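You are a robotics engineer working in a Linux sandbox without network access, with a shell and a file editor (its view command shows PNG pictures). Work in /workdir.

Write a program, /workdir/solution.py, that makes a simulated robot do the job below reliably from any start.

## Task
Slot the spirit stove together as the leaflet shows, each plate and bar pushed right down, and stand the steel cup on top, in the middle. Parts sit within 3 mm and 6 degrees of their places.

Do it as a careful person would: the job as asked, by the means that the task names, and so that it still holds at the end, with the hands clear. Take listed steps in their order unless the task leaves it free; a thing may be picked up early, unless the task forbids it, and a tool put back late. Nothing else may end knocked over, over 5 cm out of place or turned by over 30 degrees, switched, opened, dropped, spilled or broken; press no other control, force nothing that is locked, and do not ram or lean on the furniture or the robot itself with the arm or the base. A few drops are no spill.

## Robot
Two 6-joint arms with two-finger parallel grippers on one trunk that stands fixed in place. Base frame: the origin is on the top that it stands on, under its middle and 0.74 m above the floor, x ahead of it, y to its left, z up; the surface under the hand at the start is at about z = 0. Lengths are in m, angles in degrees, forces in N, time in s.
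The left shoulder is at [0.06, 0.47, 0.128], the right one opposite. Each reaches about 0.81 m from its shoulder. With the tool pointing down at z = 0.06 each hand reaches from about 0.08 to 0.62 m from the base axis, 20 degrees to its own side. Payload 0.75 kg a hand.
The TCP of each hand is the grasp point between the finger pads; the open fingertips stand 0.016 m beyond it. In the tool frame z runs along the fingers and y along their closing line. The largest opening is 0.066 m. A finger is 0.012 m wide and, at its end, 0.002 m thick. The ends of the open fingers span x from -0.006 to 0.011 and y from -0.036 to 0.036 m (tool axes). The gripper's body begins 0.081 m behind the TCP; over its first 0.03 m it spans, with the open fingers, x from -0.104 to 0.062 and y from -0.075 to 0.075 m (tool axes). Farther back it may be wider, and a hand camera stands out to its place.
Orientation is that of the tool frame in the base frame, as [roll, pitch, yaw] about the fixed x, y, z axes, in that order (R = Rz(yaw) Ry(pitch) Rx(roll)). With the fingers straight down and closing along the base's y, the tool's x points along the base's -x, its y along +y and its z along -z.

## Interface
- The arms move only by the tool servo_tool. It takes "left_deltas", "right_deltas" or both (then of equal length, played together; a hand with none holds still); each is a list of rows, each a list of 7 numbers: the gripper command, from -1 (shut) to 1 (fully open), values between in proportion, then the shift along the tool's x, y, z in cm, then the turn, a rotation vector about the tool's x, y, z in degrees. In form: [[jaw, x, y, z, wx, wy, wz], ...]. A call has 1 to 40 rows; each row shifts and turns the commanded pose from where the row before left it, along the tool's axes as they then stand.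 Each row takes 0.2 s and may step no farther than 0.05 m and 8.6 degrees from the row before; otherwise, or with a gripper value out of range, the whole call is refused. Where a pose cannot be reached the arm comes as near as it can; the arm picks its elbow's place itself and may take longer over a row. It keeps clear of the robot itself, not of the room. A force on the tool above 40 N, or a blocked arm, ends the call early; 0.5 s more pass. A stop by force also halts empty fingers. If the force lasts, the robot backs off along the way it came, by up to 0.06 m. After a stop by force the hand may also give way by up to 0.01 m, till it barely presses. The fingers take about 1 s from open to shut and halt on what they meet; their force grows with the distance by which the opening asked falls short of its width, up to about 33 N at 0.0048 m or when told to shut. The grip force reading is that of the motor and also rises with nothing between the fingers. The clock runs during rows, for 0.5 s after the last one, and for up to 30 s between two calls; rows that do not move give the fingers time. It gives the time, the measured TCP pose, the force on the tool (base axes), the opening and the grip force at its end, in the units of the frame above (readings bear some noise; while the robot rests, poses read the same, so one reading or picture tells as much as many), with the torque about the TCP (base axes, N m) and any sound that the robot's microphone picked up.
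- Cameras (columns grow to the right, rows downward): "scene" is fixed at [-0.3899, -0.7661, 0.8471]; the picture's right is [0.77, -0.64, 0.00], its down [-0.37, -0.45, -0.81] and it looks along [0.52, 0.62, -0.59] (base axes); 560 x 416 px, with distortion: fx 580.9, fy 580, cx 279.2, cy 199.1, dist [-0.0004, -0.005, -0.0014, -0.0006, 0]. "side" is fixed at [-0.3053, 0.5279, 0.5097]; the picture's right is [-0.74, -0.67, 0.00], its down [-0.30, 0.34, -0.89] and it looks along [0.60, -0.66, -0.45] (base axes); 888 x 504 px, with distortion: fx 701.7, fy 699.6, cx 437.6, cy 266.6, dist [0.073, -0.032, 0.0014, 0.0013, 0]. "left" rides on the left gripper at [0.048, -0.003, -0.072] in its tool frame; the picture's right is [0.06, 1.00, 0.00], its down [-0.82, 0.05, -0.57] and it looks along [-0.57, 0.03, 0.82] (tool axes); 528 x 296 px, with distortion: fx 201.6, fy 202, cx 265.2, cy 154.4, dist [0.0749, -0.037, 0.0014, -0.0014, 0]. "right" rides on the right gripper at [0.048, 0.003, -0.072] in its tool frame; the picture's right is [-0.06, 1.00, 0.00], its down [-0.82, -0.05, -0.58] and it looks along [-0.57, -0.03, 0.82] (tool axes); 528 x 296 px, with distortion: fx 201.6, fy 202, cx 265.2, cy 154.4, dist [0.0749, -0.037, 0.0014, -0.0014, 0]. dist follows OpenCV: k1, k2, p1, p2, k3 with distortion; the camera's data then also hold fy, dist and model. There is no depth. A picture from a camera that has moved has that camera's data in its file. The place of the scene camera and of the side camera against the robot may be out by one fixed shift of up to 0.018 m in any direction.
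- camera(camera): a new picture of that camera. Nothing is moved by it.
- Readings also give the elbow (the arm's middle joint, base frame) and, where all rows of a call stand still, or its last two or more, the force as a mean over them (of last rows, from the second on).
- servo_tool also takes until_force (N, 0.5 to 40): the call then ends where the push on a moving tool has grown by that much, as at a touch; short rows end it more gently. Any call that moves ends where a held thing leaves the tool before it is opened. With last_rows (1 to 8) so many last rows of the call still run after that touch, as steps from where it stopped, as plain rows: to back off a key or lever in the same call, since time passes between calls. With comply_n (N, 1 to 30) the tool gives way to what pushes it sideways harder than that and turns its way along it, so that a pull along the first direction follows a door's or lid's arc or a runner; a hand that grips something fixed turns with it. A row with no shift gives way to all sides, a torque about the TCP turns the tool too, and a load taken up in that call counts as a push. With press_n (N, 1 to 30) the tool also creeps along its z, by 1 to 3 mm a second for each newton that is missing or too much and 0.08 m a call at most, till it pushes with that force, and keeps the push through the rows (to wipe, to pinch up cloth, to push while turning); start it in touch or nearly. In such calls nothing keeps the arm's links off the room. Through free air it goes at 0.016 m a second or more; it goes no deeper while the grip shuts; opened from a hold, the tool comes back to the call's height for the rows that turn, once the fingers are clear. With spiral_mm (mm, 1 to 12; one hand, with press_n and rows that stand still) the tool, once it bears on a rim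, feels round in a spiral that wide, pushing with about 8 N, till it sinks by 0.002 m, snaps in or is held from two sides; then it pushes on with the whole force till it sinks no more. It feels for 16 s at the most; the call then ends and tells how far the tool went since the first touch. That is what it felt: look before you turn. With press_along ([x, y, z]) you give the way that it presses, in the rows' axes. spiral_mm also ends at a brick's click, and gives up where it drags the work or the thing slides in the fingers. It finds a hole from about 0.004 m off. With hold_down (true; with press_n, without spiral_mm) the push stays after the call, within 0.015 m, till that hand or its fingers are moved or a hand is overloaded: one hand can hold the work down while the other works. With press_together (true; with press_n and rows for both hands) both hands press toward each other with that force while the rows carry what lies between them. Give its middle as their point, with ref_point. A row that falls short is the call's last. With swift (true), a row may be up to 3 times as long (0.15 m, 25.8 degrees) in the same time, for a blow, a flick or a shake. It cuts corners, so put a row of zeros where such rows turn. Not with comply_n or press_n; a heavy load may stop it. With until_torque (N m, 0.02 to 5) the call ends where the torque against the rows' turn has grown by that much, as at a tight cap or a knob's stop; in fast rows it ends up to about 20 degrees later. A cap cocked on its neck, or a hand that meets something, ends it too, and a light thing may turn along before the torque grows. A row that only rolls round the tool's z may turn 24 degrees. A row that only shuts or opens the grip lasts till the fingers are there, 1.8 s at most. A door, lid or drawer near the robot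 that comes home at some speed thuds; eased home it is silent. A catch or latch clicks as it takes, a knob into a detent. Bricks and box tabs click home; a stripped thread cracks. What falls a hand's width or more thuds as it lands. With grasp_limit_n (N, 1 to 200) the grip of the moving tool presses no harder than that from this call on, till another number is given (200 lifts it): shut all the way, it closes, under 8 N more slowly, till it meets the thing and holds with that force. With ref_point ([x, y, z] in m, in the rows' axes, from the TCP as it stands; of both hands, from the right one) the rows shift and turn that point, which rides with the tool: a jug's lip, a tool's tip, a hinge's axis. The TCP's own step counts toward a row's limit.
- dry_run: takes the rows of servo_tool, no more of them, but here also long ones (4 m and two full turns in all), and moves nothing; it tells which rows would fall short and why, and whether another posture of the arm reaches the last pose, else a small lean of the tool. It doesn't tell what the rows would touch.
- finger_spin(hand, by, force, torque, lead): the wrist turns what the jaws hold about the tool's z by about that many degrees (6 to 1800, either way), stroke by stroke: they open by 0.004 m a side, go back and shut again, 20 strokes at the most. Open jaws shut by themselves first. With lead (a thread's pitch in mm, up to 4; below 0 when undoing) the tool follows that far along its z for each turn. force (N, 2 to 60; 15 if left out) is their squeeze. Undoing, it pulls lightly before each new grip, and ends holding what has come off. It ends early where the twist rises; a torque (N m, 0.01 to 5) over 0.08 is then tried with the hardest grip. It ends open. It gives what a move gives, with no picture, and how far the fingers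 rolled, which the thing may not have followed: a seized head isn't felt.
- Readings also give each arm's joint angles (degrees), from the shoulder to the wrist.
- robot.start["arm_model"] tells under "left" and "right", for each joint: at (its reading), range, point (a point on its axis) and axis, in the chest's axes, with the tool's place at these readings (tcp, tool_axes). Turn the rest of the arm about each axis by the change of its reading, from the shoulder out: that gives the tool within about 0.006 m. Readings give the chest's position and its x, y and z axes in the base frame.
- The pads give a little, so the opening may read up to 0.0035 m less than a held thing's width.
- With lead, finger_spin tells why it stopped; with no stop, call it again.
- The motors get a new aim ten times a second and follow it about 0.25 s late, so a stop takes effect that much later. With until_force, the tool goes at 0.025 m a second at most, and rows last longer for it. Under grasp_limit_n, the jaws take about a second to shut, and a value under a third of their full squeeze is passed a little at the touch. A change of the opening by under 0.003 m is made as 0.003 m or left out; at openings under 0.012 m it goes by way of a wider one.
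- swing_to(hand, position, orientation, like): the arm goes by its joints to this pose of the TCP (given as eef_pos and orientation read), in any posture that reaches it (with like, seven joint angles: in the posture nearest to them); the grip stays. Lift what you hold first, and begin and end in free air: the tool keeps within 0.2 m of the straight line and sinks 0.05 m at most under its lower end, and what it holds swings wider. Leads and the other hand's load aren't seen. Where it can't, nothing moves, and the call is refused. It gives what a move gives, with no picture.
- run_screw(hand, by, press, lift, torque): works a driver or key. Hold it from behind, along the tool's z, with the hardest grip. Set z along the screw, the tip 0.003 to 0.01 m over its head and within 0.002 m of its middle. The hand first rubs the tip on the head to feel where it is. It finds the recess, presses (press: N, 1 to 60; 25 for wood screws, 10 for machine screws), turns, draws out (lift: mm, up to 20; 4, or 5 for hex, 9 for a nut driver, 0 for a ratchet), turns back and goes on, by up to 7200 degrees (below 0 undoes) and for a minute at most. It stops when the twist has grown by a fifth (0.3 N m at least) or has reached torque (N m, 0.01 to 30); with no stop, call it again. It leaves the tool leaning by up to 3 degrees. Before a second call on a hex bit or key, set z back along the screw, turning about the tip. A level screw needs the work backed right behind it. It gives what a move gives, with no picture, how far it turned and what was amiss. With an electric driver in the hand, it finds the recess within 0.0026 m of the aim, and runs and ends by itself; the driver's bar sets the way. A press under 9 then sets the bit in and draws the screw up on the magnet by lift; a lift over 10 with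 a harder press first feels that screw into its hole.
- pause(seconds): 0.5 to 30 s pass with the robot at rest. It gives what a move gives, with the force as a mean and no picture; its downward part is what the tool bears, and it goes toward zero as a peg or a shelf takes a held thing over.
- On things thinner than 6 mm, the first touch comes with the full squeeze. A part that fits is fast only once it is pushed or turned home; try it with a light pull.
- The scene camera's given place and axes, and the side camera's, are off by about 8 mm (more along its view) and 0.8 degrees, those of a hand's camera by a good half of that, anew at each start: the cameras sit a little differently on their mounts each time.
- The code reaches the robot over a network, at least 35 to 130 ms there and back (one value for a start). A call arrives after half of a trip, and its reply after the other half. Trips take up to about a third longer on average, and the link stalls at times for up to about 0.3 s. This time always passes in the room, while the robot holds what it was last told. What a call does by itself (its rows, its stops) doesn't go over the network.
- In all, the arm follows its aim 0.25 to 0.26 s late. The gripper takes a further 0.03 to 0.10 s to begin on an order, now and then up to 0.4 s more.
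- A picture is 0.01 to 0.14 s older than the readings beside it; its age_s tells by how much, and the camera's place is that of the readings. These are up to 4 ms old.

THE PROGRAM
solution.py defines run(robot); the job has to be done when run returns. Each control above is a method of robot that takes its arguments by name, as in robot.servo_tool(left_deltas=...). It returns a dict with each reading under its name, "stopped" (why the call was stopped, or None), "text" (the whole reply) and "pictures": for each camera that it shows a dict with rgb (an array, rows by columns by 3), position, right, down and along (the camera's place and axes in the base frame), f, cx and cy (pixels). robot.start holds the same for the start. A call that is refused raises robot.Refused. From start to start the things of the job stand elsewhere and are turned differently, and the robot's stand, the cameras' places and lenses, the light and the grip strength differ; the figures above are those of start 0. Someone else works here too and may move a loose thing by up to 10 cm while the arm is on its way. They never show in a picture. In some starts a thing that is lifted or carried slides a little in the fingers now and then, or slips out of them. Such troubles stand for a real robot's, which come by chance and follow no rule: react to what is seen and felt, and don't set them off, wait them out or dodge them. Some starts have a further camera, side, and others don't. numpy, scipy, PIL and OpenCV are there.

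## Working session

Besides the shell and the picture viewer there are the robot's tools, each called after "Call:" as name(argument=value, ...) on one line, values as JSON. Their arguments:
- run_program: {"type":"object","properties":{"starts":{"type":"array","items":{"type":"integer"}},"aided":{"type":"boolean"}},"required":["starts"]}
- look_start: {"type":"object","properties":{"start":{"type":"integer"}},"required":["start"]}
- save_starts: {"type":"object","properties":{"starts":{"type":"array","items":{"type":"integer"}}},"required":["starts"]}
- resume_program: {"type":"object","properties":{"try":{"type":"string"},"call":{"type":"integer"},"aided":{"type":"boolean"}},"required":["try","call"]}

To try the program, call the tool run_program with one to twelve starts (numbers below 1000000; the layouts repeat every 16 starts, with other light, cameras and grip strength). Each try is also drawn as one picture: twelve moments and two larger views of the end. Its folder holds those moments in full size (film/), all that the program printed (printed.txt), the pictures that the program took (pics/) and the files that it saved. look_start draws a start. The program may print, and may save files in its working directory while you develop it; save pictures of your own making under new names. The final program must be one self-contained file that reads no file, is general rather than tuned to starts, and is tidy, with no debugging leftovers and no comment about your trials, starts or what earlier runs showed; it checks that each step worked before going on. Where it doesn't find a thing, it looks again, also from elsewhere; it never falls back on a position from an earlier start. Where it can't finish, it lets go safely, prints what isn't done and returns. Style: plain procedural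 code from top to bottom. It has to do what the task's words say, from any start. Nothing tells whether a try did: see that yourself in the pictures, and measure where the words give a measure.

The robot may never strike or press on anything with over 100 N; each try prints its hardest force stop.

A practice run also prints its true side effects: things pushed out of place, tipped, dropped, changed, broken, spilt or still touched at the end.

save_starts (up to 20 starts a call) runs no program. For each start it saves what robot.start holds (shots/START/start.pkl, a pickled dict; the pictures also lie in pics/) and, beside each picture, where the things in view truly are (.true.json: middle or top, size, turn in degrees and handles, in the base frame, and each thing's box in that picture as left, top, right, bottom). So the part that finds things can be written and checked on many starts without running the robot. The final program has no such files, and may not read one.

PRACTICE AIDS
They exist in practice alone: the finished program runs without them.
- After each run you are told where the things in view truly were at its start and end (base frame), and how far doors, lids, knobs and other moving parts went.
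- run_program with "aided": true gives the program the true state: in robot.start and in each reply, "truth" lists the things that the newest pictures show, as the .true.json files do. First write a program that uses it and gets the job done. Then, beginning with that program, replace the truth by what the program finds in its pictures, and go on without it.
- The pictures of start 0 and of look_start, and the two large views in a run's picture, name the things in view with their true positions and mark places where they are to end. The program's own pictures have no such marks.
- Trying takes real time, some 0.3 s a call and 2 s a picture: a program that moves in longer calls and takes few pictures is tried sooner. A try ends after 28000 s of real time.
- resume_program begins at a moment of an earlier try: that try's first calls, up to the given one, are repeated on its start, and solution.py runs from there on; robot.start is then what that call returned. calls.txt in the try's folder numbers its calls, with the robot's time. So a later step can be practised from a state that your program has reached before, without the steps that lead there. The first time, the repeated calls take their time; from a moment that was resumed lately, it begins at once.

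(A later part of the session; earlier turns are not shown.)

```bash
cd /workdir; ls; wc -l src/*.py; cat dev/build.sh
```

```text
dev
pics
runs
shots
solution.py
src
start0
v
  215 src/a_geometry.py
  179 src/b_belief.py
  411 src/c_vision.py
  297 src/d_motion.py
  128 src/e_plan.py
  434 src/f_job.py
 1664 total
#!/bin/bash
cd /workdir; cat src/[a-f]_*.py > solution.py
[ -n "$1" ] && cat dev/hook.py >> solution.py
[ -n "$1" ] && [ "$1" != dev ] && cat dev/$1.py >> solution.py
python3 -m py_compile solution.py && rm -rf __pycache__; wc -l solution.py
```

```bash
cd /workdir; cat src/a_*.py src/b_*.py
```

```text
"""Slots the spirit stove together and stands the cup on it.

The hand cameras find the things by colour and measure them by fitting edge models. A Kalman
filter joins these measurements into the places of the things and the errors of the two arms.
One hand carries each part while the other watches it go in. Lengths are in mm, angles in
radians, and poses are 4 x 4 matrices.
"""
import cv2
import numpy as np
from numpy.linalg import inv, norm
from scipy.spatial.transform import Rotation

DEG = np.pi / 180
HANDS = ('left', 'right')
OTHER = {'left': 'right', 'right': 'left'}
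LOOSE = ('pan', 'first rack', 'second rack', 'burner', 'flame ring', 'cup')
ARMS = {}
THINGS = {}
STATE = {}
DICE = np.random.default_rng(0)


# ---------------------------------------------------------------- poses

def pose(x=0, y=0, z=0, yaw=0, pitch=0):
    c, s, cp, sp = np.cos(yaw), np.sin(yaw), np.cos(pitch), np.sin(pitch)
    return np.array([[c * cp, -s, c * sp, x], [s * cp, c, s * sp, y], [-sp, 0, cp, z], [0, 0, 0, 1]])


def displaced(twist):
    """The pose for a rotation vector followed by a shift, six numbers in all."""
    T = pose(*twist[3:])
    T[:3, :3] = Rotation.from_rotvec(twist[:3]).as_matrix()
    return T


def raised(T, height):
    return pose(z=height) @ T


def yaw_of(T):
    return np.arctan2(T[1, 0], T[0, 0])


def twist_of(T):
    return np.r_[Rotation.from_matrix(T[:3, :3]).as_rotvec(), T[:3, 3]]


def adjoint(T):
    """Turns a small twist in the frame T into one in the frame that T is given in."""
    A = np.zeros((6, 6))
    A[:3, :3] = A[3:, 3:] = T[:3, :3]
    A[3:, :3] = np.cross(T[:3, 3], T[:3, :3].T).T
    return A


def moved(T, points):
    return points @ T[:3, :3].T + T[:3, 3]


def spread(turn, shift):
    """Covariance of a twist from its deviations in degrees and mm."""
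    return np.diag(np.r_[np.ones(3) * turn * DEG, np.ones(3) * shift] ** 2)


# ---------------------------------------------------------------- shapes

def grid(xs, ys, zs):
    return np.stack(np.meshgrid(xs, ys, zs), -1).reshape(-1, 3).astype(float)


def around(radius, z, count=40):
    a = np.arange(count) * 2 * np.pi / count
    return np.c_[radius * np.cos(a), radius * np.sin(a), np.full(count, z)]


def loop(points):
    return list(np.stack([points, np.roll(points, -1, 0)], 1))


def circles(*sizes):
    return [edge for radius, z in sizes for edge in loop(around(radius, z))]


def rectangle(x, y):
    return [(-x, -y), (x, -y), (x, y), (-x, y)]


def prism(outline, axis, low, high):
    a, b = (np.insert(np.array(outline, float), axis, end, 1) for end in (low, high))
    return loop(a) + loop(b) + list(np.stack([a, b], 1))


def make_shape(size, edges, boxes=(), tubes=(), marks=(), turns=2, grey=None):
    """A model: half length, half width and height; edges; solid boxes and tubes (inner and outer radius,
    foot, top); colour marks (colour, weight, points); in how many turns it looks alike; its grey part."""
    return dict(size=np.array(size, float), edges=np.array(edges, float), tubes=tubes, marks=marks, turns=turns,
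                boxes=np.sort(np.array(boxes, float).reshape(-1, 2, 3), 1), grey=grey)


def channels(places, half, foot, top):
    """Edges and boxes of the pairs of chamfered rails that a plate stands between."""
    edges, boxes = [], []
    for y in places:
        for s in (-1, 1):
            section = [(1.8, foot), (1.8, top - 2), (3.8, top), (6.9, top), (6.9, foot)]
            edges += prism([(y + s * a, z) for a, z in section], 0, -half, half)
            boxes += [[(-half, y + s * a, foot), (half, y + s * 6.9, z)] for a, z in section[1:3]]
    return edges, boxes


def pan_shape():
    edges, boxes = channels((-60, 60), 30, 6, 22)
    top = make_shape((0, 0, 0), [], boxes + [[(-71.15, -81.65, 13.7), (71.15, 81.65, 14.3)]])
    edges += prism(rectangle(71, 81.5), 2, 3.8, 14)
    edges += circles((32.8, 6), (32.8, 13), (30.8, 13), (28.7, 11), (28.7, 6))
    for inset, z in ((3, 14), (5, 12), (5, 6)):
        edges += loop(np.insert(rectangle(71 - inset, 81.5 - inset), 2, z, 1))
        for s in (-1, 1):
            boxes += [[(s * 71, -81.5, 4), (s * (71 - inset), 81.5, z)], [(-71, s * 81.5, 4), (71, s * (81.5 - inset), z)]]
    boxes += [[(-71, -81.5, 3.8), (71, 81.5, 6)]]
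    along = np.linspace(-1, 1, 5)
    inside = np.r_[grid(along * 65, (-76, 76), 10), grid((-65, 65), along * 76, 10), grid((-40, 40), (-40, 0, 40), 10)]
    outside = np.r_[grid(along * 65, (-90, 90), 10), grid((-80, 80), along * 76, 10)]
    return make_shape((71, 81.5, 16), edges, boxes, [(30.8, 32.8, 5, 13), (28.7, 32.8, 5, 11)],
                      [('dark', 1, inside), ('dark', -1, outside)], grey=top)


def rack_shape():
    edges, boxes = channels((-50, 0, 50), 54.8, 12, 21)
    return make_shape((55, 70, 21), edges + prism(rectangle(54.8, 69.8), 2, 0, 12), boxes + [[(-55, -70, 0), (55, 70, 12)]])


def plate_shape(half, height, colour, top, bottom, holes=()):
    """A plate 3 mm thick with chamfered cuts (middle, half width, depth) in its top and bottom."""
    def side(cuts):
        points = [(-half, 0)]
        for x, w, d in cuts:
            points += [(x - w - 2, 0), (x - w, 2), (x - w, d), (x + w, d), (x + w, 2), (x + w + 2, 0)]
        return points + [(half, 0)]

    outline = side(bottom) + [(x, height - z) for x, z in side(top)[::-1]]
    edges = prism(outline, 1, -1.5, 1.5)
    edges += [e for x, z in holes for y in (-1.5, 1.5) for e in loop(around(4, y, 10)[:, [0, 2, 1]] + (x, 0, z))]
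    xs = sorted({round(x, 2) for x, z in outline})
    boxes = []
        low, high = (np.interp((a + b) / 2, *zip(*side(cuts))) for cuts in (bottom, top))
        boxes.append([(max(a - 0.2, -half), -1.5, low), (min(b + 0.2, half), 1.5, height - high)])
    xs, zs = np.linspace(5 - half, half - 5, 8), (height - 2, height * 0.6)
    marks = [(colour, 1, grid(xs, 0, zs)), (colour, -0.4, grid((-half - 7, half + 7), 0, zs))]
    if colour == 'grey':
        marks = [(colour, 0.5, grid(xs, 0, height)), (colour, -0.25, grid(xs, (-9, 9), height))]
    if colour == 'dark':
        marks.append((colour, -0.5, grid(xs, (-15, 15), height / 2)))
    return make_shape((half, 1.5, height), edges, boxes, marks=marks)


def make_shapes():
    notch, cross = [(0, 2, 7)], [(0, 2, 13.7)]
    side = plate_shape(65, 76, 'green', [(-50, 2, 38.7), *notch, (50, 2, 38.7)], [],
                       [(x, z) for x in (-28, -14, 14, 28) for z in (32, 56)])
    return {
        'pan': pan_shape(), 'first rack': rack_shape(), 'second rack': rack_shape(),
        'first side plate': side, 'second side plate': side,
        'vent plate': plate_shape(75, 76, 'grey', notch, [(-60, 2, 38.5), (60, 2, 38.5)],
                                  [(x, z) for x in range(-36, 37, 18) for z in (22, 40)]),
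        'door plate': plate_shape(75, 76, 'grey', notch, [(-60, 2, 38.5), (0, 28, 42), (60, 2, 38.5)]),
        'long bar': plate_shape(72, 26, 'red', cross, [(-60, 2, 7), (60, 2, 7)]),
        'short bar': plate_shape(62, 26, 'dark', [], [(-50, 2, 7), *cross, (50, 2, 7)]),
        'burner': make_shape((28, 28, 38), circles((28, 0), (28, 27.8), (26, 30), (21, 30), (21, 37), (19.8, 38), (14, 38)),
                             tubes=[(0, 28, 0, 27.8), (0, 21, 30, 37), (0, 26, 27.8, 30), (0, 19.8, 37, 38)], turns=24,
                             marks=[('gold', 1, np.r_[around(22, 30, 10), around(10, 30, 4)]), ('gold', -1, around(42, 20, 12))]),
        'flame ring': make_shape((25.5, 25.5, 16), circles((25.5, 0), (25.5, 16), (22, 16), (22, 0)),
                                 tubes=[(22, 25.5, 0, 16)], turns=24,
                                 marks=[('grey', 1.5, around(23.7, 16, 24)), ('grey', -0.8, around(15, 16, 10)),
                                        ('grey', -0.8, around(33, 16, 16))]),
        'cup': make_shape((32, 32, 70), circles((31, 1), (30.5, 70), (30.5, 3)),
                          tubes=[(30.5, 32, 3, 70), (0, 31, 1, 3)], turns=24,
                          marks=[('grey', 1, np.r_[around(28, 70, 16), around(12, 70, 4)]), ('grey', -1, around(38, 70, 16))]),
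    }


def finger_edges(width):
    """The outline of the two fingertips that the hand's own camera sees, in the tool frame."""
    one = np.array([[(13.2, 9.7, -5.2), (9, 0.8, 15.6)], [(7, 0.03, 15.6), (-1, -0.1, 15.2)],
                    [(-1, -0.1, 15.2), (-10.4, 2.4, -11.2)]]) + (0, width / 2, 0)
    return np.r_[one, one * (1, -1, 1)]


def hand_shape(width):
    """Rough boxes round a gripper, for what it hides from the other hand's camera."""
    boxes = [[(-66, -78, -135), (64, 78, -78)], [(-106, -35, -150), (40, 35, -78)], [(-40, -40, -230), (40, 40, -130)]]
    for s in (-1, 1):
        for half, thick, z in ((9, 7, 17), (13, 13, 4), (18, 24, -12), (25, 40, -30)):
            boxes.append([(3 - half, s * (width / 2 - 1), -80), (3 + half, s * (width / 2 + thick), z)])
    return make_shape((0, 0, 0), [], boxes)


def hidden(shape, points, eye):
    """Which of the points the solid hides from the eye, all in the solid's frame."""
    d = eye - points
    d = np.where(np.abs(d) < 1e-6, 1e-6, d)
    a = (shape['boxes'][None, :, 0] + 0.15 - points[:, None]) / d[:, None]
    b = (shape['boxes'][None, :, 1] - 0.15 - points[:, None]) / d[:, None]
    out = (np.maximum(np.minimum(a, b).max(2), 0) < np.minimum(np.maximum(a, b).min(2), 1)).any(1)
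    for inner, outer, foot, top in shape['tubes']:
        a, b = (foot + 0.15 - points[:, 2]) / d[:, 2], (top - 0.15 - points[:, 2]) / d[:, 2]
        a, b = np.maximum(np.minimum(a, b), 0), np.minimum(np.maximum(a, b), 1)
        nearest = np.clip(-(points[:, :2] * d[:, :2]).sum(1) / (d[:, :2] ** 2).sum(1), a, b)
        at_a, at_b, least = (norm(points[:, :2] + t[:, None] * d[:, :2], axis=1) for t in (a, b, nearest))
        out |= (a < b) & (least < outer - 0.25) & (np.maximum(at_a, at_b) > inner + 0.15)
    return out


# ---------------------------------------------------------------- arms and what is known of them

AXES = (2, 1, 1, 2, 1, 2)
LEAST = np.array([-150, -98, 24, -110, 14, -167]) * DEG
MOST = np.array([150, 65, 168, 110, 121, 167]) * DEG


def arm_frames(hand, q):
    """The frames of waist, shoulder, elbow, forearm, wrist and tool for the joint angles q."""
    arm = ARMS[hand]
    upper, fore, tool = arm['lengths']
    frames = [pose(*arm['shoulder'], yaw=q[0])]
    for link in (pose(pitch=q[1] + arm['lean']), pose(z=upper, pitch=q[2] - arm['lean']),
                 pose(z=fore, yaw=q[3]), pose(pitch=q[4]), pose(z=tool, yaw=q[5])):
        frames.append(frames[-1] @ link)
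    return np.array(frames)


def arm_joints(hand, T):
    """Joint angles for a tool pose, elbow up; the arm comes out straight if it is too far."""
    arm = ARMS[hand]
    upper, fore, tool = arm['lengths']
    w = T[:3, 3] - tool * T[:3, 2] - arm['shoulder']
    bend = np.arccos(np.clip((w @ w - upper ** 2 - fore ** 2) / (2 * upper * fore), -1, 1))
    rise = np.arctan2(np.hypot(w[0], w[1]), w[2]) - np.arctan2(fore * np.sin(bend), upper + fore * np.cos(bend))
    waist = np.arctan2(w[1], w[0])
    R = pose(yaw=waist, pitch=rise + bend)[:3, :3].T @ T[:3, :3]
    return np.array([waist, rise - arm['lean'], bend + arm['lean'], np.arctan2(R[1, 2], R[0, 2]),
                     np.arccos(np.clip(R[2, 2], -1, 1)), np.arctan2(R[2, 1], -R[2, 0])])


def joint_screws(hand, q):
    """The twist of each joint, and the torque (N m) that the arm's weight puts on it."""
    frames = arm_frames(hand, q)
    axes, at = frames[range(6), :3, AXES], frames[:, :3, 3]
    lumps = np.array([at[2], at[3], 0.55 * at[3] + 0.45 * at[5]])
    levers = np.array([(lumps[first:] - at[j]).sum(0) for j, first in enumerate((0, 0, 1, 2, 2, 2))])
    weight = 0.009 * (axes[:, 1] * levers[:, 0] - axes[:, 0] * levers[:, 1])
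    return np.c_[axes, np.cross(at, axes)].T, weight


def joint_errors(hand, q):
    """How far the joints truly stand from their readings: a fixed offset and a sag."""
    error = ARMS[hand]['error']
    return error[:6] + error[6:] * joint_screws(hand, q)[1]


def readings_for(hand, T):
    """The joint readings at which the gripper truly has the pose T."""
    q = arm_joints(hand, T @ inv(THINGS[hand + ' gripper']['pose']))
    return q - joint_errors(hand, q)


def located(name, joints=None):
    """A thing's pose, and how it changes with the filter's numbers. Things ride on one another."""
    if name is None:
        return np.eye(4), np.zeros((6, len(STATE['cov'])))
    if name in HANDS:
        q = (joints or STATE['joints'])[name]
        screws, weight = joint_screws(name, q)
        change = located(None)[1]
        change[:, ARMS[name]['slot']] = np.c_[screws, screws * weight]
        return arm_frames(name, q + joint_errors(name, q))[-1], change
    thing = THINGS[name]
    T, change = located(thing['on'], joints)
    T = T @ thing['pose']
    change[:, thing['slot']] = adjoint(T)
    return T, change


def where(name, joints=None):
    return located(name, joints)[0]


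def middle_of(name):
    return moved(where(name), THINGS[name]['shape']['size'] * (0, 0, 0.5))


def holder_of(name):
    return next((hand for hand in HANDS if THINGS[name]['on'] == hand + ' gripper'), None)


def carried_by(name):
    return [other for other, thing in THINGS.items() if thing['on'] == name and thing['shape']]


def known(name):
    """Whether the thing, or what it rides on, has been found."""
    return name is None or name in HANDS or (THINGS[name]['pose'] is not None and known(THINGS[name]['on']))


def assign(name, on, T, cov):
    """Notes that a thing has the pose T on another, and forgets what was known of it before."""
    thing = THINGS[name]
    thing.update(on=on, pose=T)
    STATE['cov'][thing['slot']] = STATE['cov'][:, thing['slot']] = 0
    loosen(name, cov)


def loosen(name, cov):
    slot = THINGS[name]['slot']
    STATE['cov'][slot, slot] += cov


def learn(change, pull, info):
    """Kalman update with a measurement of a twist, given in information form."""
    cov = STATE['cov']
    gain = cov @ change.T @ inv(np.eye(6) + info @ change @ cov @ change.T)
    cov = cov - gain @ info @ change @ cov
    STATE['cov'] = (cov + cov.T) / 2
    shift_belief(gain @ pull)


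def shift_belief(step):
    for arm in ARMS.values():
        arm['error'] = arm['error'] + step[arm['slot']]
    for thing in THINGS.values():
        if thing['pose'] is not None:
            thing['pose'] = thing['pose'] @ displaced(step[thing['slot']])


def age_belief(joints):
    """What the arm model leaves unexplained at a gripper fades as the posture changes."""
    for hand, arm in ARMS.items():
        gripper = THINGS[hand + ' gripper']
        keep = 0.95 * np.exp(-norm(joints[hand] - arm['posture']) / (40 * DEG))
        arm['posture'] = joints[hand]
        gripper['pose'] = displaced(twist_of(gripper['pose']) * keep)
        STATE['cov'][gripper['slot']] *= keep
        STATE['cov'][:, gripper['slot']] *= keep
        loosen(hand + ' gripper', spread(0.2, 0.45) * (1 - keep ** 2))


def read_pose(reply, hand):
    T = pose(*np.array(reply[hand + '_eef_pos']) * 1000)
    T[:3, :3] = Rotation.from_euler('xyz', reply[hand + '_orientation'], degrees=True).as_matrix()
    return T


def note(reply):
    """Keeps the readings of a reply."""
    STATE['joints'] = {hand: arm_joints(hand, read_pose(reply, hand)) for hand in HANDS}
    for hand, arm in ARMS.items():
        arm.update(width=reply[hand + '_width'] * 1000, push=reply[hand + '_force'][2])
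    return reply


def set_up(robot):
    start = robot.start
    shapes = make_shapes()
    names = list(shapes) + [hand + part for hand in HANDS for part in (' gripper', ' camera')]
    STATE.update(robot=robot, cov=np.zeros((24 + 6 * len(names),) * 2), missing=[], upset=False, setbacks=0,
                 handle=np.zeros(120), extent=np.array([445, 330, 300]))
    for i, name in enumerate(names):
        THINGS[name] = dict(shape=shapes.get(name), on=None, pose=None, sides=[], slot=slice(24 + 6 * i, 30 + 6 * i))
    for i, hand in enumerate(HANDS):
        model = start['arm_model'][hand]
        chain = np.array([model['point'][1], model['point'][3], model['point'][5], model['tcp']]) * 1000
        links = np.diff(chain, axis=0)
        outward = np.cross(model['axis'][1], (0, 0, 1))
        slot = slice(12 * i, 12 * i + 12)
        ARMS[hand] = dict(shoulder=chain[0] + np.array(start['chest position']) * 1000, lengths=norm(links, axis=1),
                          lean=np.arctan2(links[0] @ outward, links[0, 2]) - model['at'][1] * DEG, slot=slot,
                          error=np.zeros(12), way=np.zeros(6), lag=np.zeros(3), opening=66, posture=np.zeros(6))
        STATE['cov'][slot, slot] = np.diag((np.array([1, 1, 1, 2.2, 2.2, 2.2, 0, 0.2, 0.3, 1.5, 1.5, 0]) * DEG) ** 2)
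        picture = start['pictures'][hand]
        u, _, v = np.linalg.svd(np.c_[picture['right'], picture['down'], picture['along']])
        camera = pose(*np.array(picture['position']) * 1000)
        camera[:3, :3] = u @ v
        assign(hand + ' gripper', hand, np.eye(4), spread(0.2, 0.45))
        assign(hand + ' camera', hand + ' gripper', inv(read_pose(start, hand)) @ camera, spread(0.45, np.array([3, 3, 6])))
    for rack, parts in (('first rack', ('long bar', 'first side plate', 'vent plate')),
                        ('second rack', ('short bar', 'door plate', 'second side plate'))):
        for part, y in zip(parts, (-50, 0, 50)):
            THINGS[part]['home'] = rack, pose(0, y, 12)
            assign(part, rack, pose(0, y, 12), spread(np.array([0.4, 0.1, 0.15]), np.array([0.7, 0.2, 0.1])))
    note(start)
```

```bash
cd /workdir; cat src/c_*.py
```

```text
# ---------------------------------------------------------------- measuring in pictures

ON_TABLE = spread(np.array([0.08, 0.08, 40]), np.array([80, 80, 0.15]))
PUSHED = spread(np.array([0, 0, 2]), np.array([3.5, 3.5, 0]))
SHIFTED = spread(2, 2.5)
ENOUGH = 0.42


def project(shot, points):
    """Pixels of points given in the camera's frame."""
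    z = np.maximum(points[..., 2], 1)
    x, y = points[..., 0] / z, points[..., 1] / z
    r = np.minimum(x * x + y * y, 2.6)
    k = shot['dist']
    scale = 1 + k[0] * r + k[1] * r * r
    return np.stack([shot['f'] * (x * scale + 2 * k[2] * x * y + k[3] * (r + 2 * x * x)) + shot['cx'],
                     shot['fy'] * (y * scale + k[2] * (r + 2 * y * y) + 2 * k[3] * x * y) + shot['cy']], -1)


def pick(image, pixels, border=cv2.BORDER_CONSTANT, blend=cv2.INTER_LINEAR):
    return cv2.remap(image, pixels.astype(np.float32), None, blend, borderMode=border)


def edge_samples(shot, shape, T, solids, gap):
    """Points every few pixels along the edges in view. T and the solids' poses are in the camera's frame."""
    eye = inv(T)[:3, 3]
    edges = [shape['edges']]
    for _, radius, foot, top in shape['tubes'][:2]:
        for s in (-1, 1):
            a = np.arctan2(eye[1], eye[0]) + s * np.arccos(radius / max(np.hypot(eye[0], eye[1]), radius))
            edges.append([[(radius * np.cos(a), radius * np.sin(a), z) for z in (foot, top)]])
    edges = moved(T, np.concatenate(edges))
    run = edges[:, 1] - edges[:, 0]
    count = np.clip(np.round(norm(run, axis=1) * shot['f'] / norm(edges.mean(1), axis=1) / gap), 1, 80).astype(int)
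    k = np.repeat(np.arange(len(edges)), count)
    step = run[k] / count[k, None]
    points = edges[k, 0] + step * (np.arange(len(k)) - np.repeat(np.cumsum(count) - count, count) + 0.5)[:, None]
    pixels = project(shot, points)
    along = project(shot, points + step / 2) - project(shot, points - step / 2)
    length = norm(along, axis=1)
    seen = (points[:, 2] > 15) & (length > 0.3) & (pick(shot['free'], pixels[None])[0] > 0.99)
    for solid, at in solids:
        back = inv(at)
        seen[seen] = ~hidden(solid, moved(back, points[seen]), back[:3, 3])
    points, length = points[seen], length[seen]
    normal = along[seen, ::-1] * (1, -1) / length[:, None]
    inward = np.full(len(points), np.nan)
    if shape['grey']:
        aside = np.c_[normal * points[:, 2:] / shot['f'], np.zeros(len(points))]
        before, after = (hidden(shape['grey'], moved(inv(T), 3 * (points + s * aside)), eye) for s in (-1, 1))
        inward = after.astype(float) - before
    return points, pixels[seen], normal, length, inward


def picture_edges(shot, pixels, normal, inward, reach):
    """Places and strengths of the picture's edges along each sample's normal, every half pixel.
    On the pan's outline they count only where wood gives way to grey, which shadows do not."""
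    d = np.arange(-reach - 1.5, reach + 1.6, 0.5)
    line = pixels[:, None] + d[None, :, None] * normal[:, None]
    aside = normal[:, None, ::-1] * (1, -1)
    colour = sum(pick(shot['image'], line + s * aside, cv2.BORDER_REPLICATE, cv2.INTER_CUBIC) for s in (-1, 0, 1)) / 3
    colour = np.maximum(colour, 0)
    slope = norm(colour[:, 2:] - colour[:, :-2], axis=2)
    a, b, c = slope[:, 1:-3], slope[:, 2:-2], slope[:, 3:-1]
    peak = (b > a) & (b >= c)
    place = d[3:-3] + 0.25 * (a - c) / np.minimum(a - 2 * b + c, -1e-6) * peak
    strength = peak * b * b / (b * b + 0.64 * (colour[:, 3:-3].mean(2) + 4))
    grey = np.log((colour[..., 2] + 10) / (colour[..., 0] + 10)) / 0.4
    jump = grey[:, 6:] - grey[:, :-6]
    outline, inner = np.abs(inward) == 1, inward == 0
    strength[outline] *= 0.1 + 1.4 * np.clip(jump[outline] * inward[outline, None], 0, 1)
    strength[inner] *= 0.15 + 0.85 * np.exp(-(jump[inner] / 0.7) ** 2)
    return place, strength


def nearest_edges(place, strength, reach, blur):
    """For every offset of each sample: the place and weight of the picture edge that it would take."""
    d = np.arange(-reach, reach + 0.1, 0.5)
    taken, weight = place.copy(), np.zeros_like(strength)
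    most = min(int(6 * blur), len(d) - 1)
    for k in range(-most, most + 1):
        source, target = slice(max(k, 0), len(d) + min(k, 0)), slice(max(-k, 0), len(d) + min(-k, 0))
        offer = strength[:, source] * np.exp(-0.5 * ((place[:, source] - d[target]) / blur) ** 2)
        taken[:, target] = np.where(offer > weight[:, target], place[:, source], taken[:, target])
        weight[:, target] = np.maximum(offer, weight[:, target])
    weight[:, [0, -1]] = 0
    return taken, weight


def common_error(T, middle, radius):
    """Covariance of the pose error left when all edges of a patch of that radius in pixels are off alike."""
    cov = spread(0.15 / radius / DEG, norm(middle) / 2000)
    cov[3:, 3:] += np.outer(middle, middle) * (0.2 / radius) ** 2
    carry = adjoint(inv(T) @ pose(*middle))
    return carry @ cov @ carry.T


def fit_edges(shot, members, T0, cov, solids=()):
    """Fits a rigid group of shapes to the picture from many starts round the pose T0.
    Gives the twist from T0, its information, the share of edge found and the length in view."""
    rng = np.random.default_rng(0)
    size, axes = np.linalg.eigh(cov)
    root = axes * np.sqrt(np.maximum(size, 1e-12))
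    x = np.zeros(6)
    for stage in range(3):
        T = T0 @ displaced(root @ x)
        placed = [(shape, T @ local) for shape, local in members]
        samples = [edge_samples(shot, shape, at, placed + list(solids), 4 if stage < 2 else 3) for shape, at in placed]
        points, pixels, normal, length, inward = (np.concatenate(column) for column in zip(*samples))
        if length.sum() < 40:
            return dict(twist=np.zeros(6), info=np.zeros((6, 6)), bias=np.zeros((6, 6)), share=0, length=0)
        push = np.stack([((project(shot, points + e) - pixels) * normal).sum(1) * 20 for e in np.eye(3) / 20], 1)
        by_twist = np.c_[np.cross(points, push), push] @ adjoint(T)
        slope = by_twist @ root
        doubt = np.percentile(norm(slope, axis=1), 85)
        if stage == 0:
            starts = np.r_[[x], rng.normal(size=(300, 6)) * 1.2]
            reach, blurs = int(np.clip(3 * doubt + 3, 6, 40)), [b for b in (6, 3.5) if b < doubt] + [2, 1.2, 0.8]
        elif stage == 1:
            near = inv(np.eye(6) + slope.T @ slope / len(slope) * 6 / min(doubt, 3) ** 2)
            starts, reach, blurs = np.r_[[x], rng.multivariate_normal(x, near, 120)], 8, [1.2, 0.8]
        else:
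            starts, reach, blurs = x[None], 3, [0.8, 0.7]
        place, strength = picture_edges(shot, pixels, normal, inward, reach)
        each = np.arange(len(slope))
        squares = (slope[:, :, None] * slope[:, None]).reshape(-1, 36)
        for blur in blurs:
            taken, weight = nearest_edges(place, strength * length[:, None] / 12, reach, blur)
            for _ in range(3):
                k = np.clip((((starts - x) @ slope.T + reach) * 2 + 0.5).astype(int), 0, 4 * reach)
                w = weight[each, k] / (0.6 * blur) ** 2
                pull = (w * (taken[each, k] + slope @ x)) @ slope
                starts = np.linalg.solve((w @ squares).reshape(-1, 6, 6) + np.eye(6), pull[..., None])[..., 0]
            order = np.argsort(0.5 * (starts ** 2).sum(1) - w.sum(1) * blur ** 2)
            starts, w = starts[order[:max(len(starts) // 2, 1)]], w[order[0]]
        x = starts[0]
    return dict(twist=root @ x, info=(by_twist * w[:, None]).T @ by_twist, length=length.sum(),
                bias=common_error(T, points.mean(0), norm(pixels.std(0))), share=w.sum() * 0.42 ** 2 * 12 / length.sum())


def free_view(shot):
    """1 where the picture is not taken up by the hand's own fingers."""
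    rows, columns = shot['rgb'].shape[:2]
    free = np.zeros((rows, columns), np.uint8)
    free[3:-3, 3:-3] = 1
    if shot['widths']:
        tips = project(shot, moved(inv(THINGS[shot['hand'] + ' camera']['pose']), finger_edges(shot['widths'][shot['hand']])))
        for (back, corner), _, (heel, pad) in tips.reshape(2, 3, 2, 2):
            knee = corner + 2.2 * (back - corner)
            out = np.array([np.sign(back[0] - corner[0]) * columns, 0])
            foot = heel + 5 * (pad - heel)
            cv2.fillPoly(free, [np.array([heel, corner, knee, knee + out, foot + out, foot]).round().astype(np.int32)], 0)
        free = cv2.erode(free, np.ones((7, 7)))
    return free.astype(np.float32)


def find_fingers(shots):
    """The fingertips stand still in a hand's pictures, and tell how its camera truly sits on the gripper."""
    shot = dict(shots[0], image=np.mean([shot['image'] for shot in shots], axis=0), free=free_view(dict(shots[0], widths=None)))
    camera = THINGS[shot['hand'] + ' camera']
    change = located(None)[1]
    change[:, camera['slot']] = -adjoint(camera['pose'])
    cov = change @ STATE['cov'] @ change.T + spread(0.1, 0.5)
    fingers = [(make_shape((0, 0, 0), finger_edges(shot['widths'][shot['hand']])), np.eye(4))]
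    fits = [(fit_edges(shot, fingers, inv(camera['pose']) @ pose(*shift), cov), shift)
            for shift in grid((-5, 0, 5), (-6, 0, 6), (-7, 0, 7))]
    fit, shift = max(fits, key=lambda entry: entry[0]['share'] - norm(entry[1]) / 500)
    if fit['share'] < 0.7:
        return False
    learn(change, 2 * (fit['info'] @ (fit['twist'] + np.r_[0, 0, 0, shift]) + inv(cov) @ fit['twist']), 2 * fit['info'])
    for shot in shots:
        shot['free'] = free_view(shot)
    return True


def make_shot(hand, picture):
    shot = dict(picture, hand=hand, joints=STATE['joints'], widths={h: ARMS[h]['width'] for h in HANDS},
                image=cv2.GaussianBlur(picture['rgb'].astype(np.float32), (0, 0), 0.5))
    shot['free'] = free_view(shot)
    return shot


def expected(shot, name):
    """Where a thing should be in the camera's frame, and how that changes with the filter's numbers."""
    camera, camera_change = located(shot['hand'] + ' camera', shot['joints'])
    T, change = located(name, shot['joints'])
    return inv(camera) @ T, adjoint(inv(T)) @ (change - camera_change)


def solids_in(shot):
    """Shape and pose in the camera's frame of the known things and of the other gripper, by name."""
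    other, joints = OTHER[shot['hand']], shot['joints']
    back = inv(where(shot['hand'] + ' camera', joints))
    shapes = {name: thing['shape'] for name, thing in THINGS.items() if thing['shape'] and known(name)}
    shapes[other + ' gripper'] = hand_shape(shot['widths'][other])
    return {name: (shape, back @ where(name, joints)) for name, shape in shapes.items()}


def fit_thing(shot, name, slack, trust=0):
    """Fits a thing, with all that rides on it, allowing it that much slack from where it should be."""
    T, change = expected(shot, name)
    cov = change @ STATE['cov'] @ change.T
    search = inv(cov + slack) + trust
    solids = solids_in(shot)
    members = [(shape, inv(T) @ at) for shape, at in map(solids.pop, [name] + carried_by(name))]
    fit = fit_edges(shot, members, T, inv(search), solids.values())
    damping = inv(np.eye(6) + fit['info'] @ fit['bias'])
    twist, info, slope = fit['twist'], damping @ fit['info'], damping @ search @ fit['twist']
    unmoved = inv(inv(cov) + info) @ (info @ twist + slope)
    surprise = (unmoved - twist) @ info @ (unmoved - twist) + unmoved @ inv(cov) @ unmoved
    return dict(fit, shot=shot, name=name, seen=T @ displaced(twist), info=info, slope=slope, surprise=surprise)


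def absorb(fit, weight=1):
    T, change = expected(fit['shot'], fit['name'])
    learn(change, weight * (fit['info'] @ twist_of(inv(T) @ fit['seen']) + fit['slope']), weight * fit['info'])


def best_fit(shot, name, slack):
    """Fits a thing ever farther from where it should be; a farther fit has to be clearly the better one."""
    best = fit_thing(shot, name, slack / 16)
    for scale in (1, 10):
        fit = fit_thing(shot, name, slack * scale)
        if fit['share'] > best['share'] + 0.04 and fit['length'] > 0.6 * best['length']:
            best = fit
    return best


def measure(shot, name, slack):
    """Measures a thing near where it should be. False if the picture does not show it there."""
    fit = best_fit(shot, name, slack)
    if fit['share'] < ENOUGH:
        return False
    if fit['surprise'] > 18:
        twist = fit['twist'] * (np.diag(slack) > 0)
        loosen(name, slack / 4 + np.outer(twist, twist))
    absorb(fit)
    return True


# ---------------------------------------------------------------- finding things by colour

CELL, RIM = 3, 42
TABLE_X, TABLE_Y = np.arange(0, 660, CELL), np.arange(-540, 690, CELL)


def table_view(shot, image, z):
    """An image laid out on the level plane at height z."""
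    camera = where(shot['hand'] + ' camera', shot['joints'])
    points = moved(inv(camera), np.stack(np.meshgrid(TABLE_X, TABLE_Y, [z], indexing='ij'), -1)[:, :, 0])
    return pick(image, np.where(points[..., 2:] > 15, project(shot, points), -9))


def colour_maps(shot):
    """How much each pixel has of the things' colours, judged against the wood of the table."""
    light = np.log(cv2.GaussianBlur(shot['image'], (0, 0), 0.5) + 6)
    wood = table_view(shot, shot['free'], 0) > 0.99
    wood &= (TABLE_X[:, None] > 60) & (TABLE_X[:, None] < 500)
    light = light - np.median(table_view(shot, light, 0)[wood], axis=0)
    blue, green = light[..., 2] - light[..., 0], light[..., 1] - light[..., 0]
    maps = dict(grey=blue / 0.45, dark=np.minimum(blue / 0.35, -light.mean(2) / 0.35), red=(-green - 0.15) / 0.3,
                green=np.minimum((green - 0.08) / 0.12, (green - 0.5 * blue - 0.08) / 0.15),
                gold=np.minimum((-blue - 0.25) / 0.3, (green + 0.35) / 0.15))
    return {colour: (np.clip(value, 0, 1) * shot['free']).astype(np.float32) for colour, value in maps.items()}


def likely_places(shot, name, allowed):
    """The best few (score, pose) for a thing in the allowed cells of the table. Each of its colours has to be there."""
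    maps = colour_maps(shot)
    marks = list(THINGS[name]['shape']['marks'])
    for part in carried_by(name):
        marks += [(colour, weight, moved(THINGS[part]['pose'], points)) for colour, weight, points in THINGS[part]['shape']['marks']]
    layers = {key: np.pad(table_view(shot, maps[key[0]], key[1]), RIM)
              for key in {(colour, round(p[2])) for colour, _, points in marks for p in points}}
    full = {colour: sum(max(weight, 0) for c, weight, _ in marks if c == colour) for colour, _, _ in marks}
    rows, columns = allowed.shape
    best, best_yaw = np.zeros(allowed.shape), np.zeros(allowed.shape)
    for yaw in [0] if THINGS[name]['shape']['turns'] > 2 else np.arange(0, 360, 6) * DEG:
        sums = {colour: np.zeros(allowed.shape, np.float32) for colour in full}
        for colour, weight, points in marks:
            for x, y, z in moved(pose(yaw=yaw), points):
                i, j = RIM + round(x / CELL), RIM + round(y / CELL)
                sums[colour] += layers[colour, round(z)][i:i + rows, j:j + columns] * np.float32(weight / len(points) / full[colour])
        score = allowed * np.exp(sum(np.log(np.maximum(sums[c], 0.05)) * full[c] for c in full) / sum(full.values()))
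        best_yaw[score > best] = yaw
        best = np.maximum(best, score)
    places = []
    for _ in range(3):
        i, j = np.unravel_index(best.argmax(), best.shape)
        places.append((best[i, j], pose(TABLE_X[i], TABLE_Y[j], 0, best_yaw[i, j])))
        best[max(i - 8, 0):i + 9, max(j - 8, 0):j + 9] = 0
    return places


def open_cells(name):
    """The cells of the table where a thing can be: clear of the others, and not far from where it last was."""
    def distance(point):
        return np.hypot(TABLE_X[:, None] - point[0], TABLE_Y - point[1])

    allowed = distance(where(name)[:2, 3]) < 160 if known(name) else distance((0, 0)) > 100
    for arm in ARMS.values():
        allowed &= distance(arm['shoulder']) > 90
    for other in carried_by(None):
        if other != name and known(other):
            allowed &= distance(where(other)[:2, 3]) > 0.85 * sum(THINGS[n]['shape']['size'][0] for n in (name, other))
    return allowed


def detect(shots, name):
    """Looks for a thing on the table in these pictures, and notes its place if it is there."""
    thing, before, allowed = THINGS[name], dict(THINGS[name]), open_cells(name)
    places = [(score, T, shot) for shot in shots for score, T in likely_places(shot, name, allowed) if score > 0.18]
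    cov, found = STATE['cov'].copy(), []
    for score, T, shot in sorted(places, key=lambda place: -place[0])[:6]:
        assign(name, None, T, ON_TABLE)
        ray = (inv(T) @ where(shot['hand'] + ' camera', shot['joints']))[:3, 3]
        trust = np.diag([0, 0, (4 * DEG) ** -2, 0, 0, 0])
        trust[3:, 3:] = (np.eye(3) - np.outer(ray, ray) / (ray @ ray)) / 5 ** 2
        fit = fit_thing(shot, name, 0, trust)
        if fit['share'] > ENOUGH:
            found.append((score * fit['share'] * fit['length'] ** 0.25, T, fit))
    if not found:
        thing.update(before)
        STATE['cov'] = cov
        return False
    _, T, fit = max(found, key=lambda entry: entry[0])
    assign(name, None, T, ON_TABLE)
    age_belief(fit['shot']['joints'])
    absorb(fit)
    if name == 'cup':
        STATE['handle'] = sum(map(handle_votes, shots))
    return True


def colour_evidence(shot, name):
    """1 where the picture has the thing's colour and -1 where it has not; 0 where known things may explain that."""
    def family(shape):
        return shape['marks'][0][0].replace('dark', 'grey')

    own = THINGS[name]['shape']
    evidence = (2 * colour_maps(shot)[own['marks'][0][0]] - 1) * shot['free']
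    for other, (shape, at) in solids_in(shot).items():
        corners = moved(at, shape['edges'].reshape(-1, 3))
        if other != name and shape['marks'] and corners[:, 2].min() > 15:
            covered = cv2.fillConvexPoly(np.zeros_like(evidence), cv2.convexHull(project(shot, corners).astype(np.int32)), 1)
            covered = cv2.dilate(covered, np.ones((5, 5))) > 0
            evidence[covered] = np.maximum(evidence[covered], 0) * (family(shape) != family(own))
    return evidence


def likely_poses(shots, name, near):
    """The best few poses of any tilt for a thing, found by climbing its colour evidence from many starts."""
    shape = THINGS[name]['shape']
    centre = shape['size'] * (0, 0, 0.5)
    points = DICE.uniform(shape['size'] * (-1, -1, 0), shape['size'], (4000, 3))
    points = points[hidden(shape, points, points + 0.01)][:110] - centre
    views = [(shot, inv(where(shot['hand'] + ' camera', shot['joints'])), colour_evidence(shot, name)) for shot in shots]
    turns = Rotation.from_quat(DICE.normal(size=(6000, 4))).as_matrix()
    places = np.c_[DICE.normal(near[:2], 70, (6000, 2)), DICE.exponential(20, 6000)]
    for step in 0.87 ** np.arange(24):
        cloud = points @ turns.transpose(0, 2, 1)
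        places[:, 2] = np.maximum(places[:, 2], -cloud[..., 2].min(1))
        cloud += places[:, None]
        score = np.mean([pick(cv2.GaussianBlur(evidence, (0, 0), 5 * step), project(shot, moved(back, cloud))).mean(1)
                         for shot, back, evidence in views], axis=0)
        score -= cloud[..., 2].min(1) / 600 + norm(places[:, :2] - near[:2], axis=1) / 2000
        best = np.argsort(-score)[:150] if step == 1 else score.reshape(-1, 12).argmax(1) + np.arange(0, len(score), 12)
        best = best[np.argsort(-score[best])]
        leap = DICE.normal(size=(len(best), 12, 6)) * step * (np.arange(12) > 0)[:, None] * DICE.random((len(best), 12, 1))
        turns = (Rotation.from_rotvec(leap[..., :3].reshape(-1, 3) * 0.6).as_matrix() @ np.repeat(turns[best], 12, 0))
        places = (places[best, None] + leap[..., 3:] * 25).reshape(-1, 3)
    found = []
    for R, place in zip(turns[::12], places[::12]):
        T = pose(*place)
        T[:3, :3] = R
        if all(norm(T[:3, 3] - U[:3, 3]) + norm(np.abs(R.T @ U[:3, :3])[2] - (0, 0, 1)) * 40 > 15 for U in found):
            found.append(T)
    return [T @ pose(pitch=flip) @ pose(*-centre) for T in found[:4] for flip in (0, np.pi)]


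def search(shots, name, near):
    """Looks for a part that may lie anyhow near a point, or have dropped into its seat or its rack.
    Notes the pose whose edges fit the pictures best, and gives how well they fit."""
    thing, fits = THINGS[name], []
    middle = adjoint(pose(z=thing['shape']['size'][2] / 2))
    guesses = [(None, T, middle @ spread(4, 3.5) @ middle.T) for T in likely_poses(shots, name, near)]
    guesses += [(*spot, spread(1, 1.5)) for spot in (('pan', thing['seat']), thing.get('home')) if spot]
    for guess in guesses:
        assign(name, *guess)
        fits.append([fit_thing(shot, name, 0) for shot in shots])
    shares = [sum(fit['share'] * fit['length'] for fit in some) / (sum(fit['length'] for fit in some) + 100) for some in fits]
    assign(name, *guesses[np.argmax(shares)])
    return max(shares)


def handle_votes(shot):
    """For every third degree round the cup, how much that direction looks like the top of the handle."""
    grey = colour_maps(shot)['grey']
    camera = inv(where(shot['hand'] + ' camera', shot['joints']))
    middle, votes = where('cup')[:2, 3], []
    for direction in np.arange(0, 360, 3) * DEG:
        at = camera @ pose(*middle, yaw=direction)
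        left, bar, right = (pick(grey, project(shot, moved(at, grid(range(37, 53, 3), y, 62)))[None]) for y in (-7, 0, 7))
        votes.append(np.mean(np.maximum(bar - np.maximum(left, right), 0)))
    return np.array(votes)


def handle_direction():
    return STATE['handle'].argmax() * 3 * DEG
```

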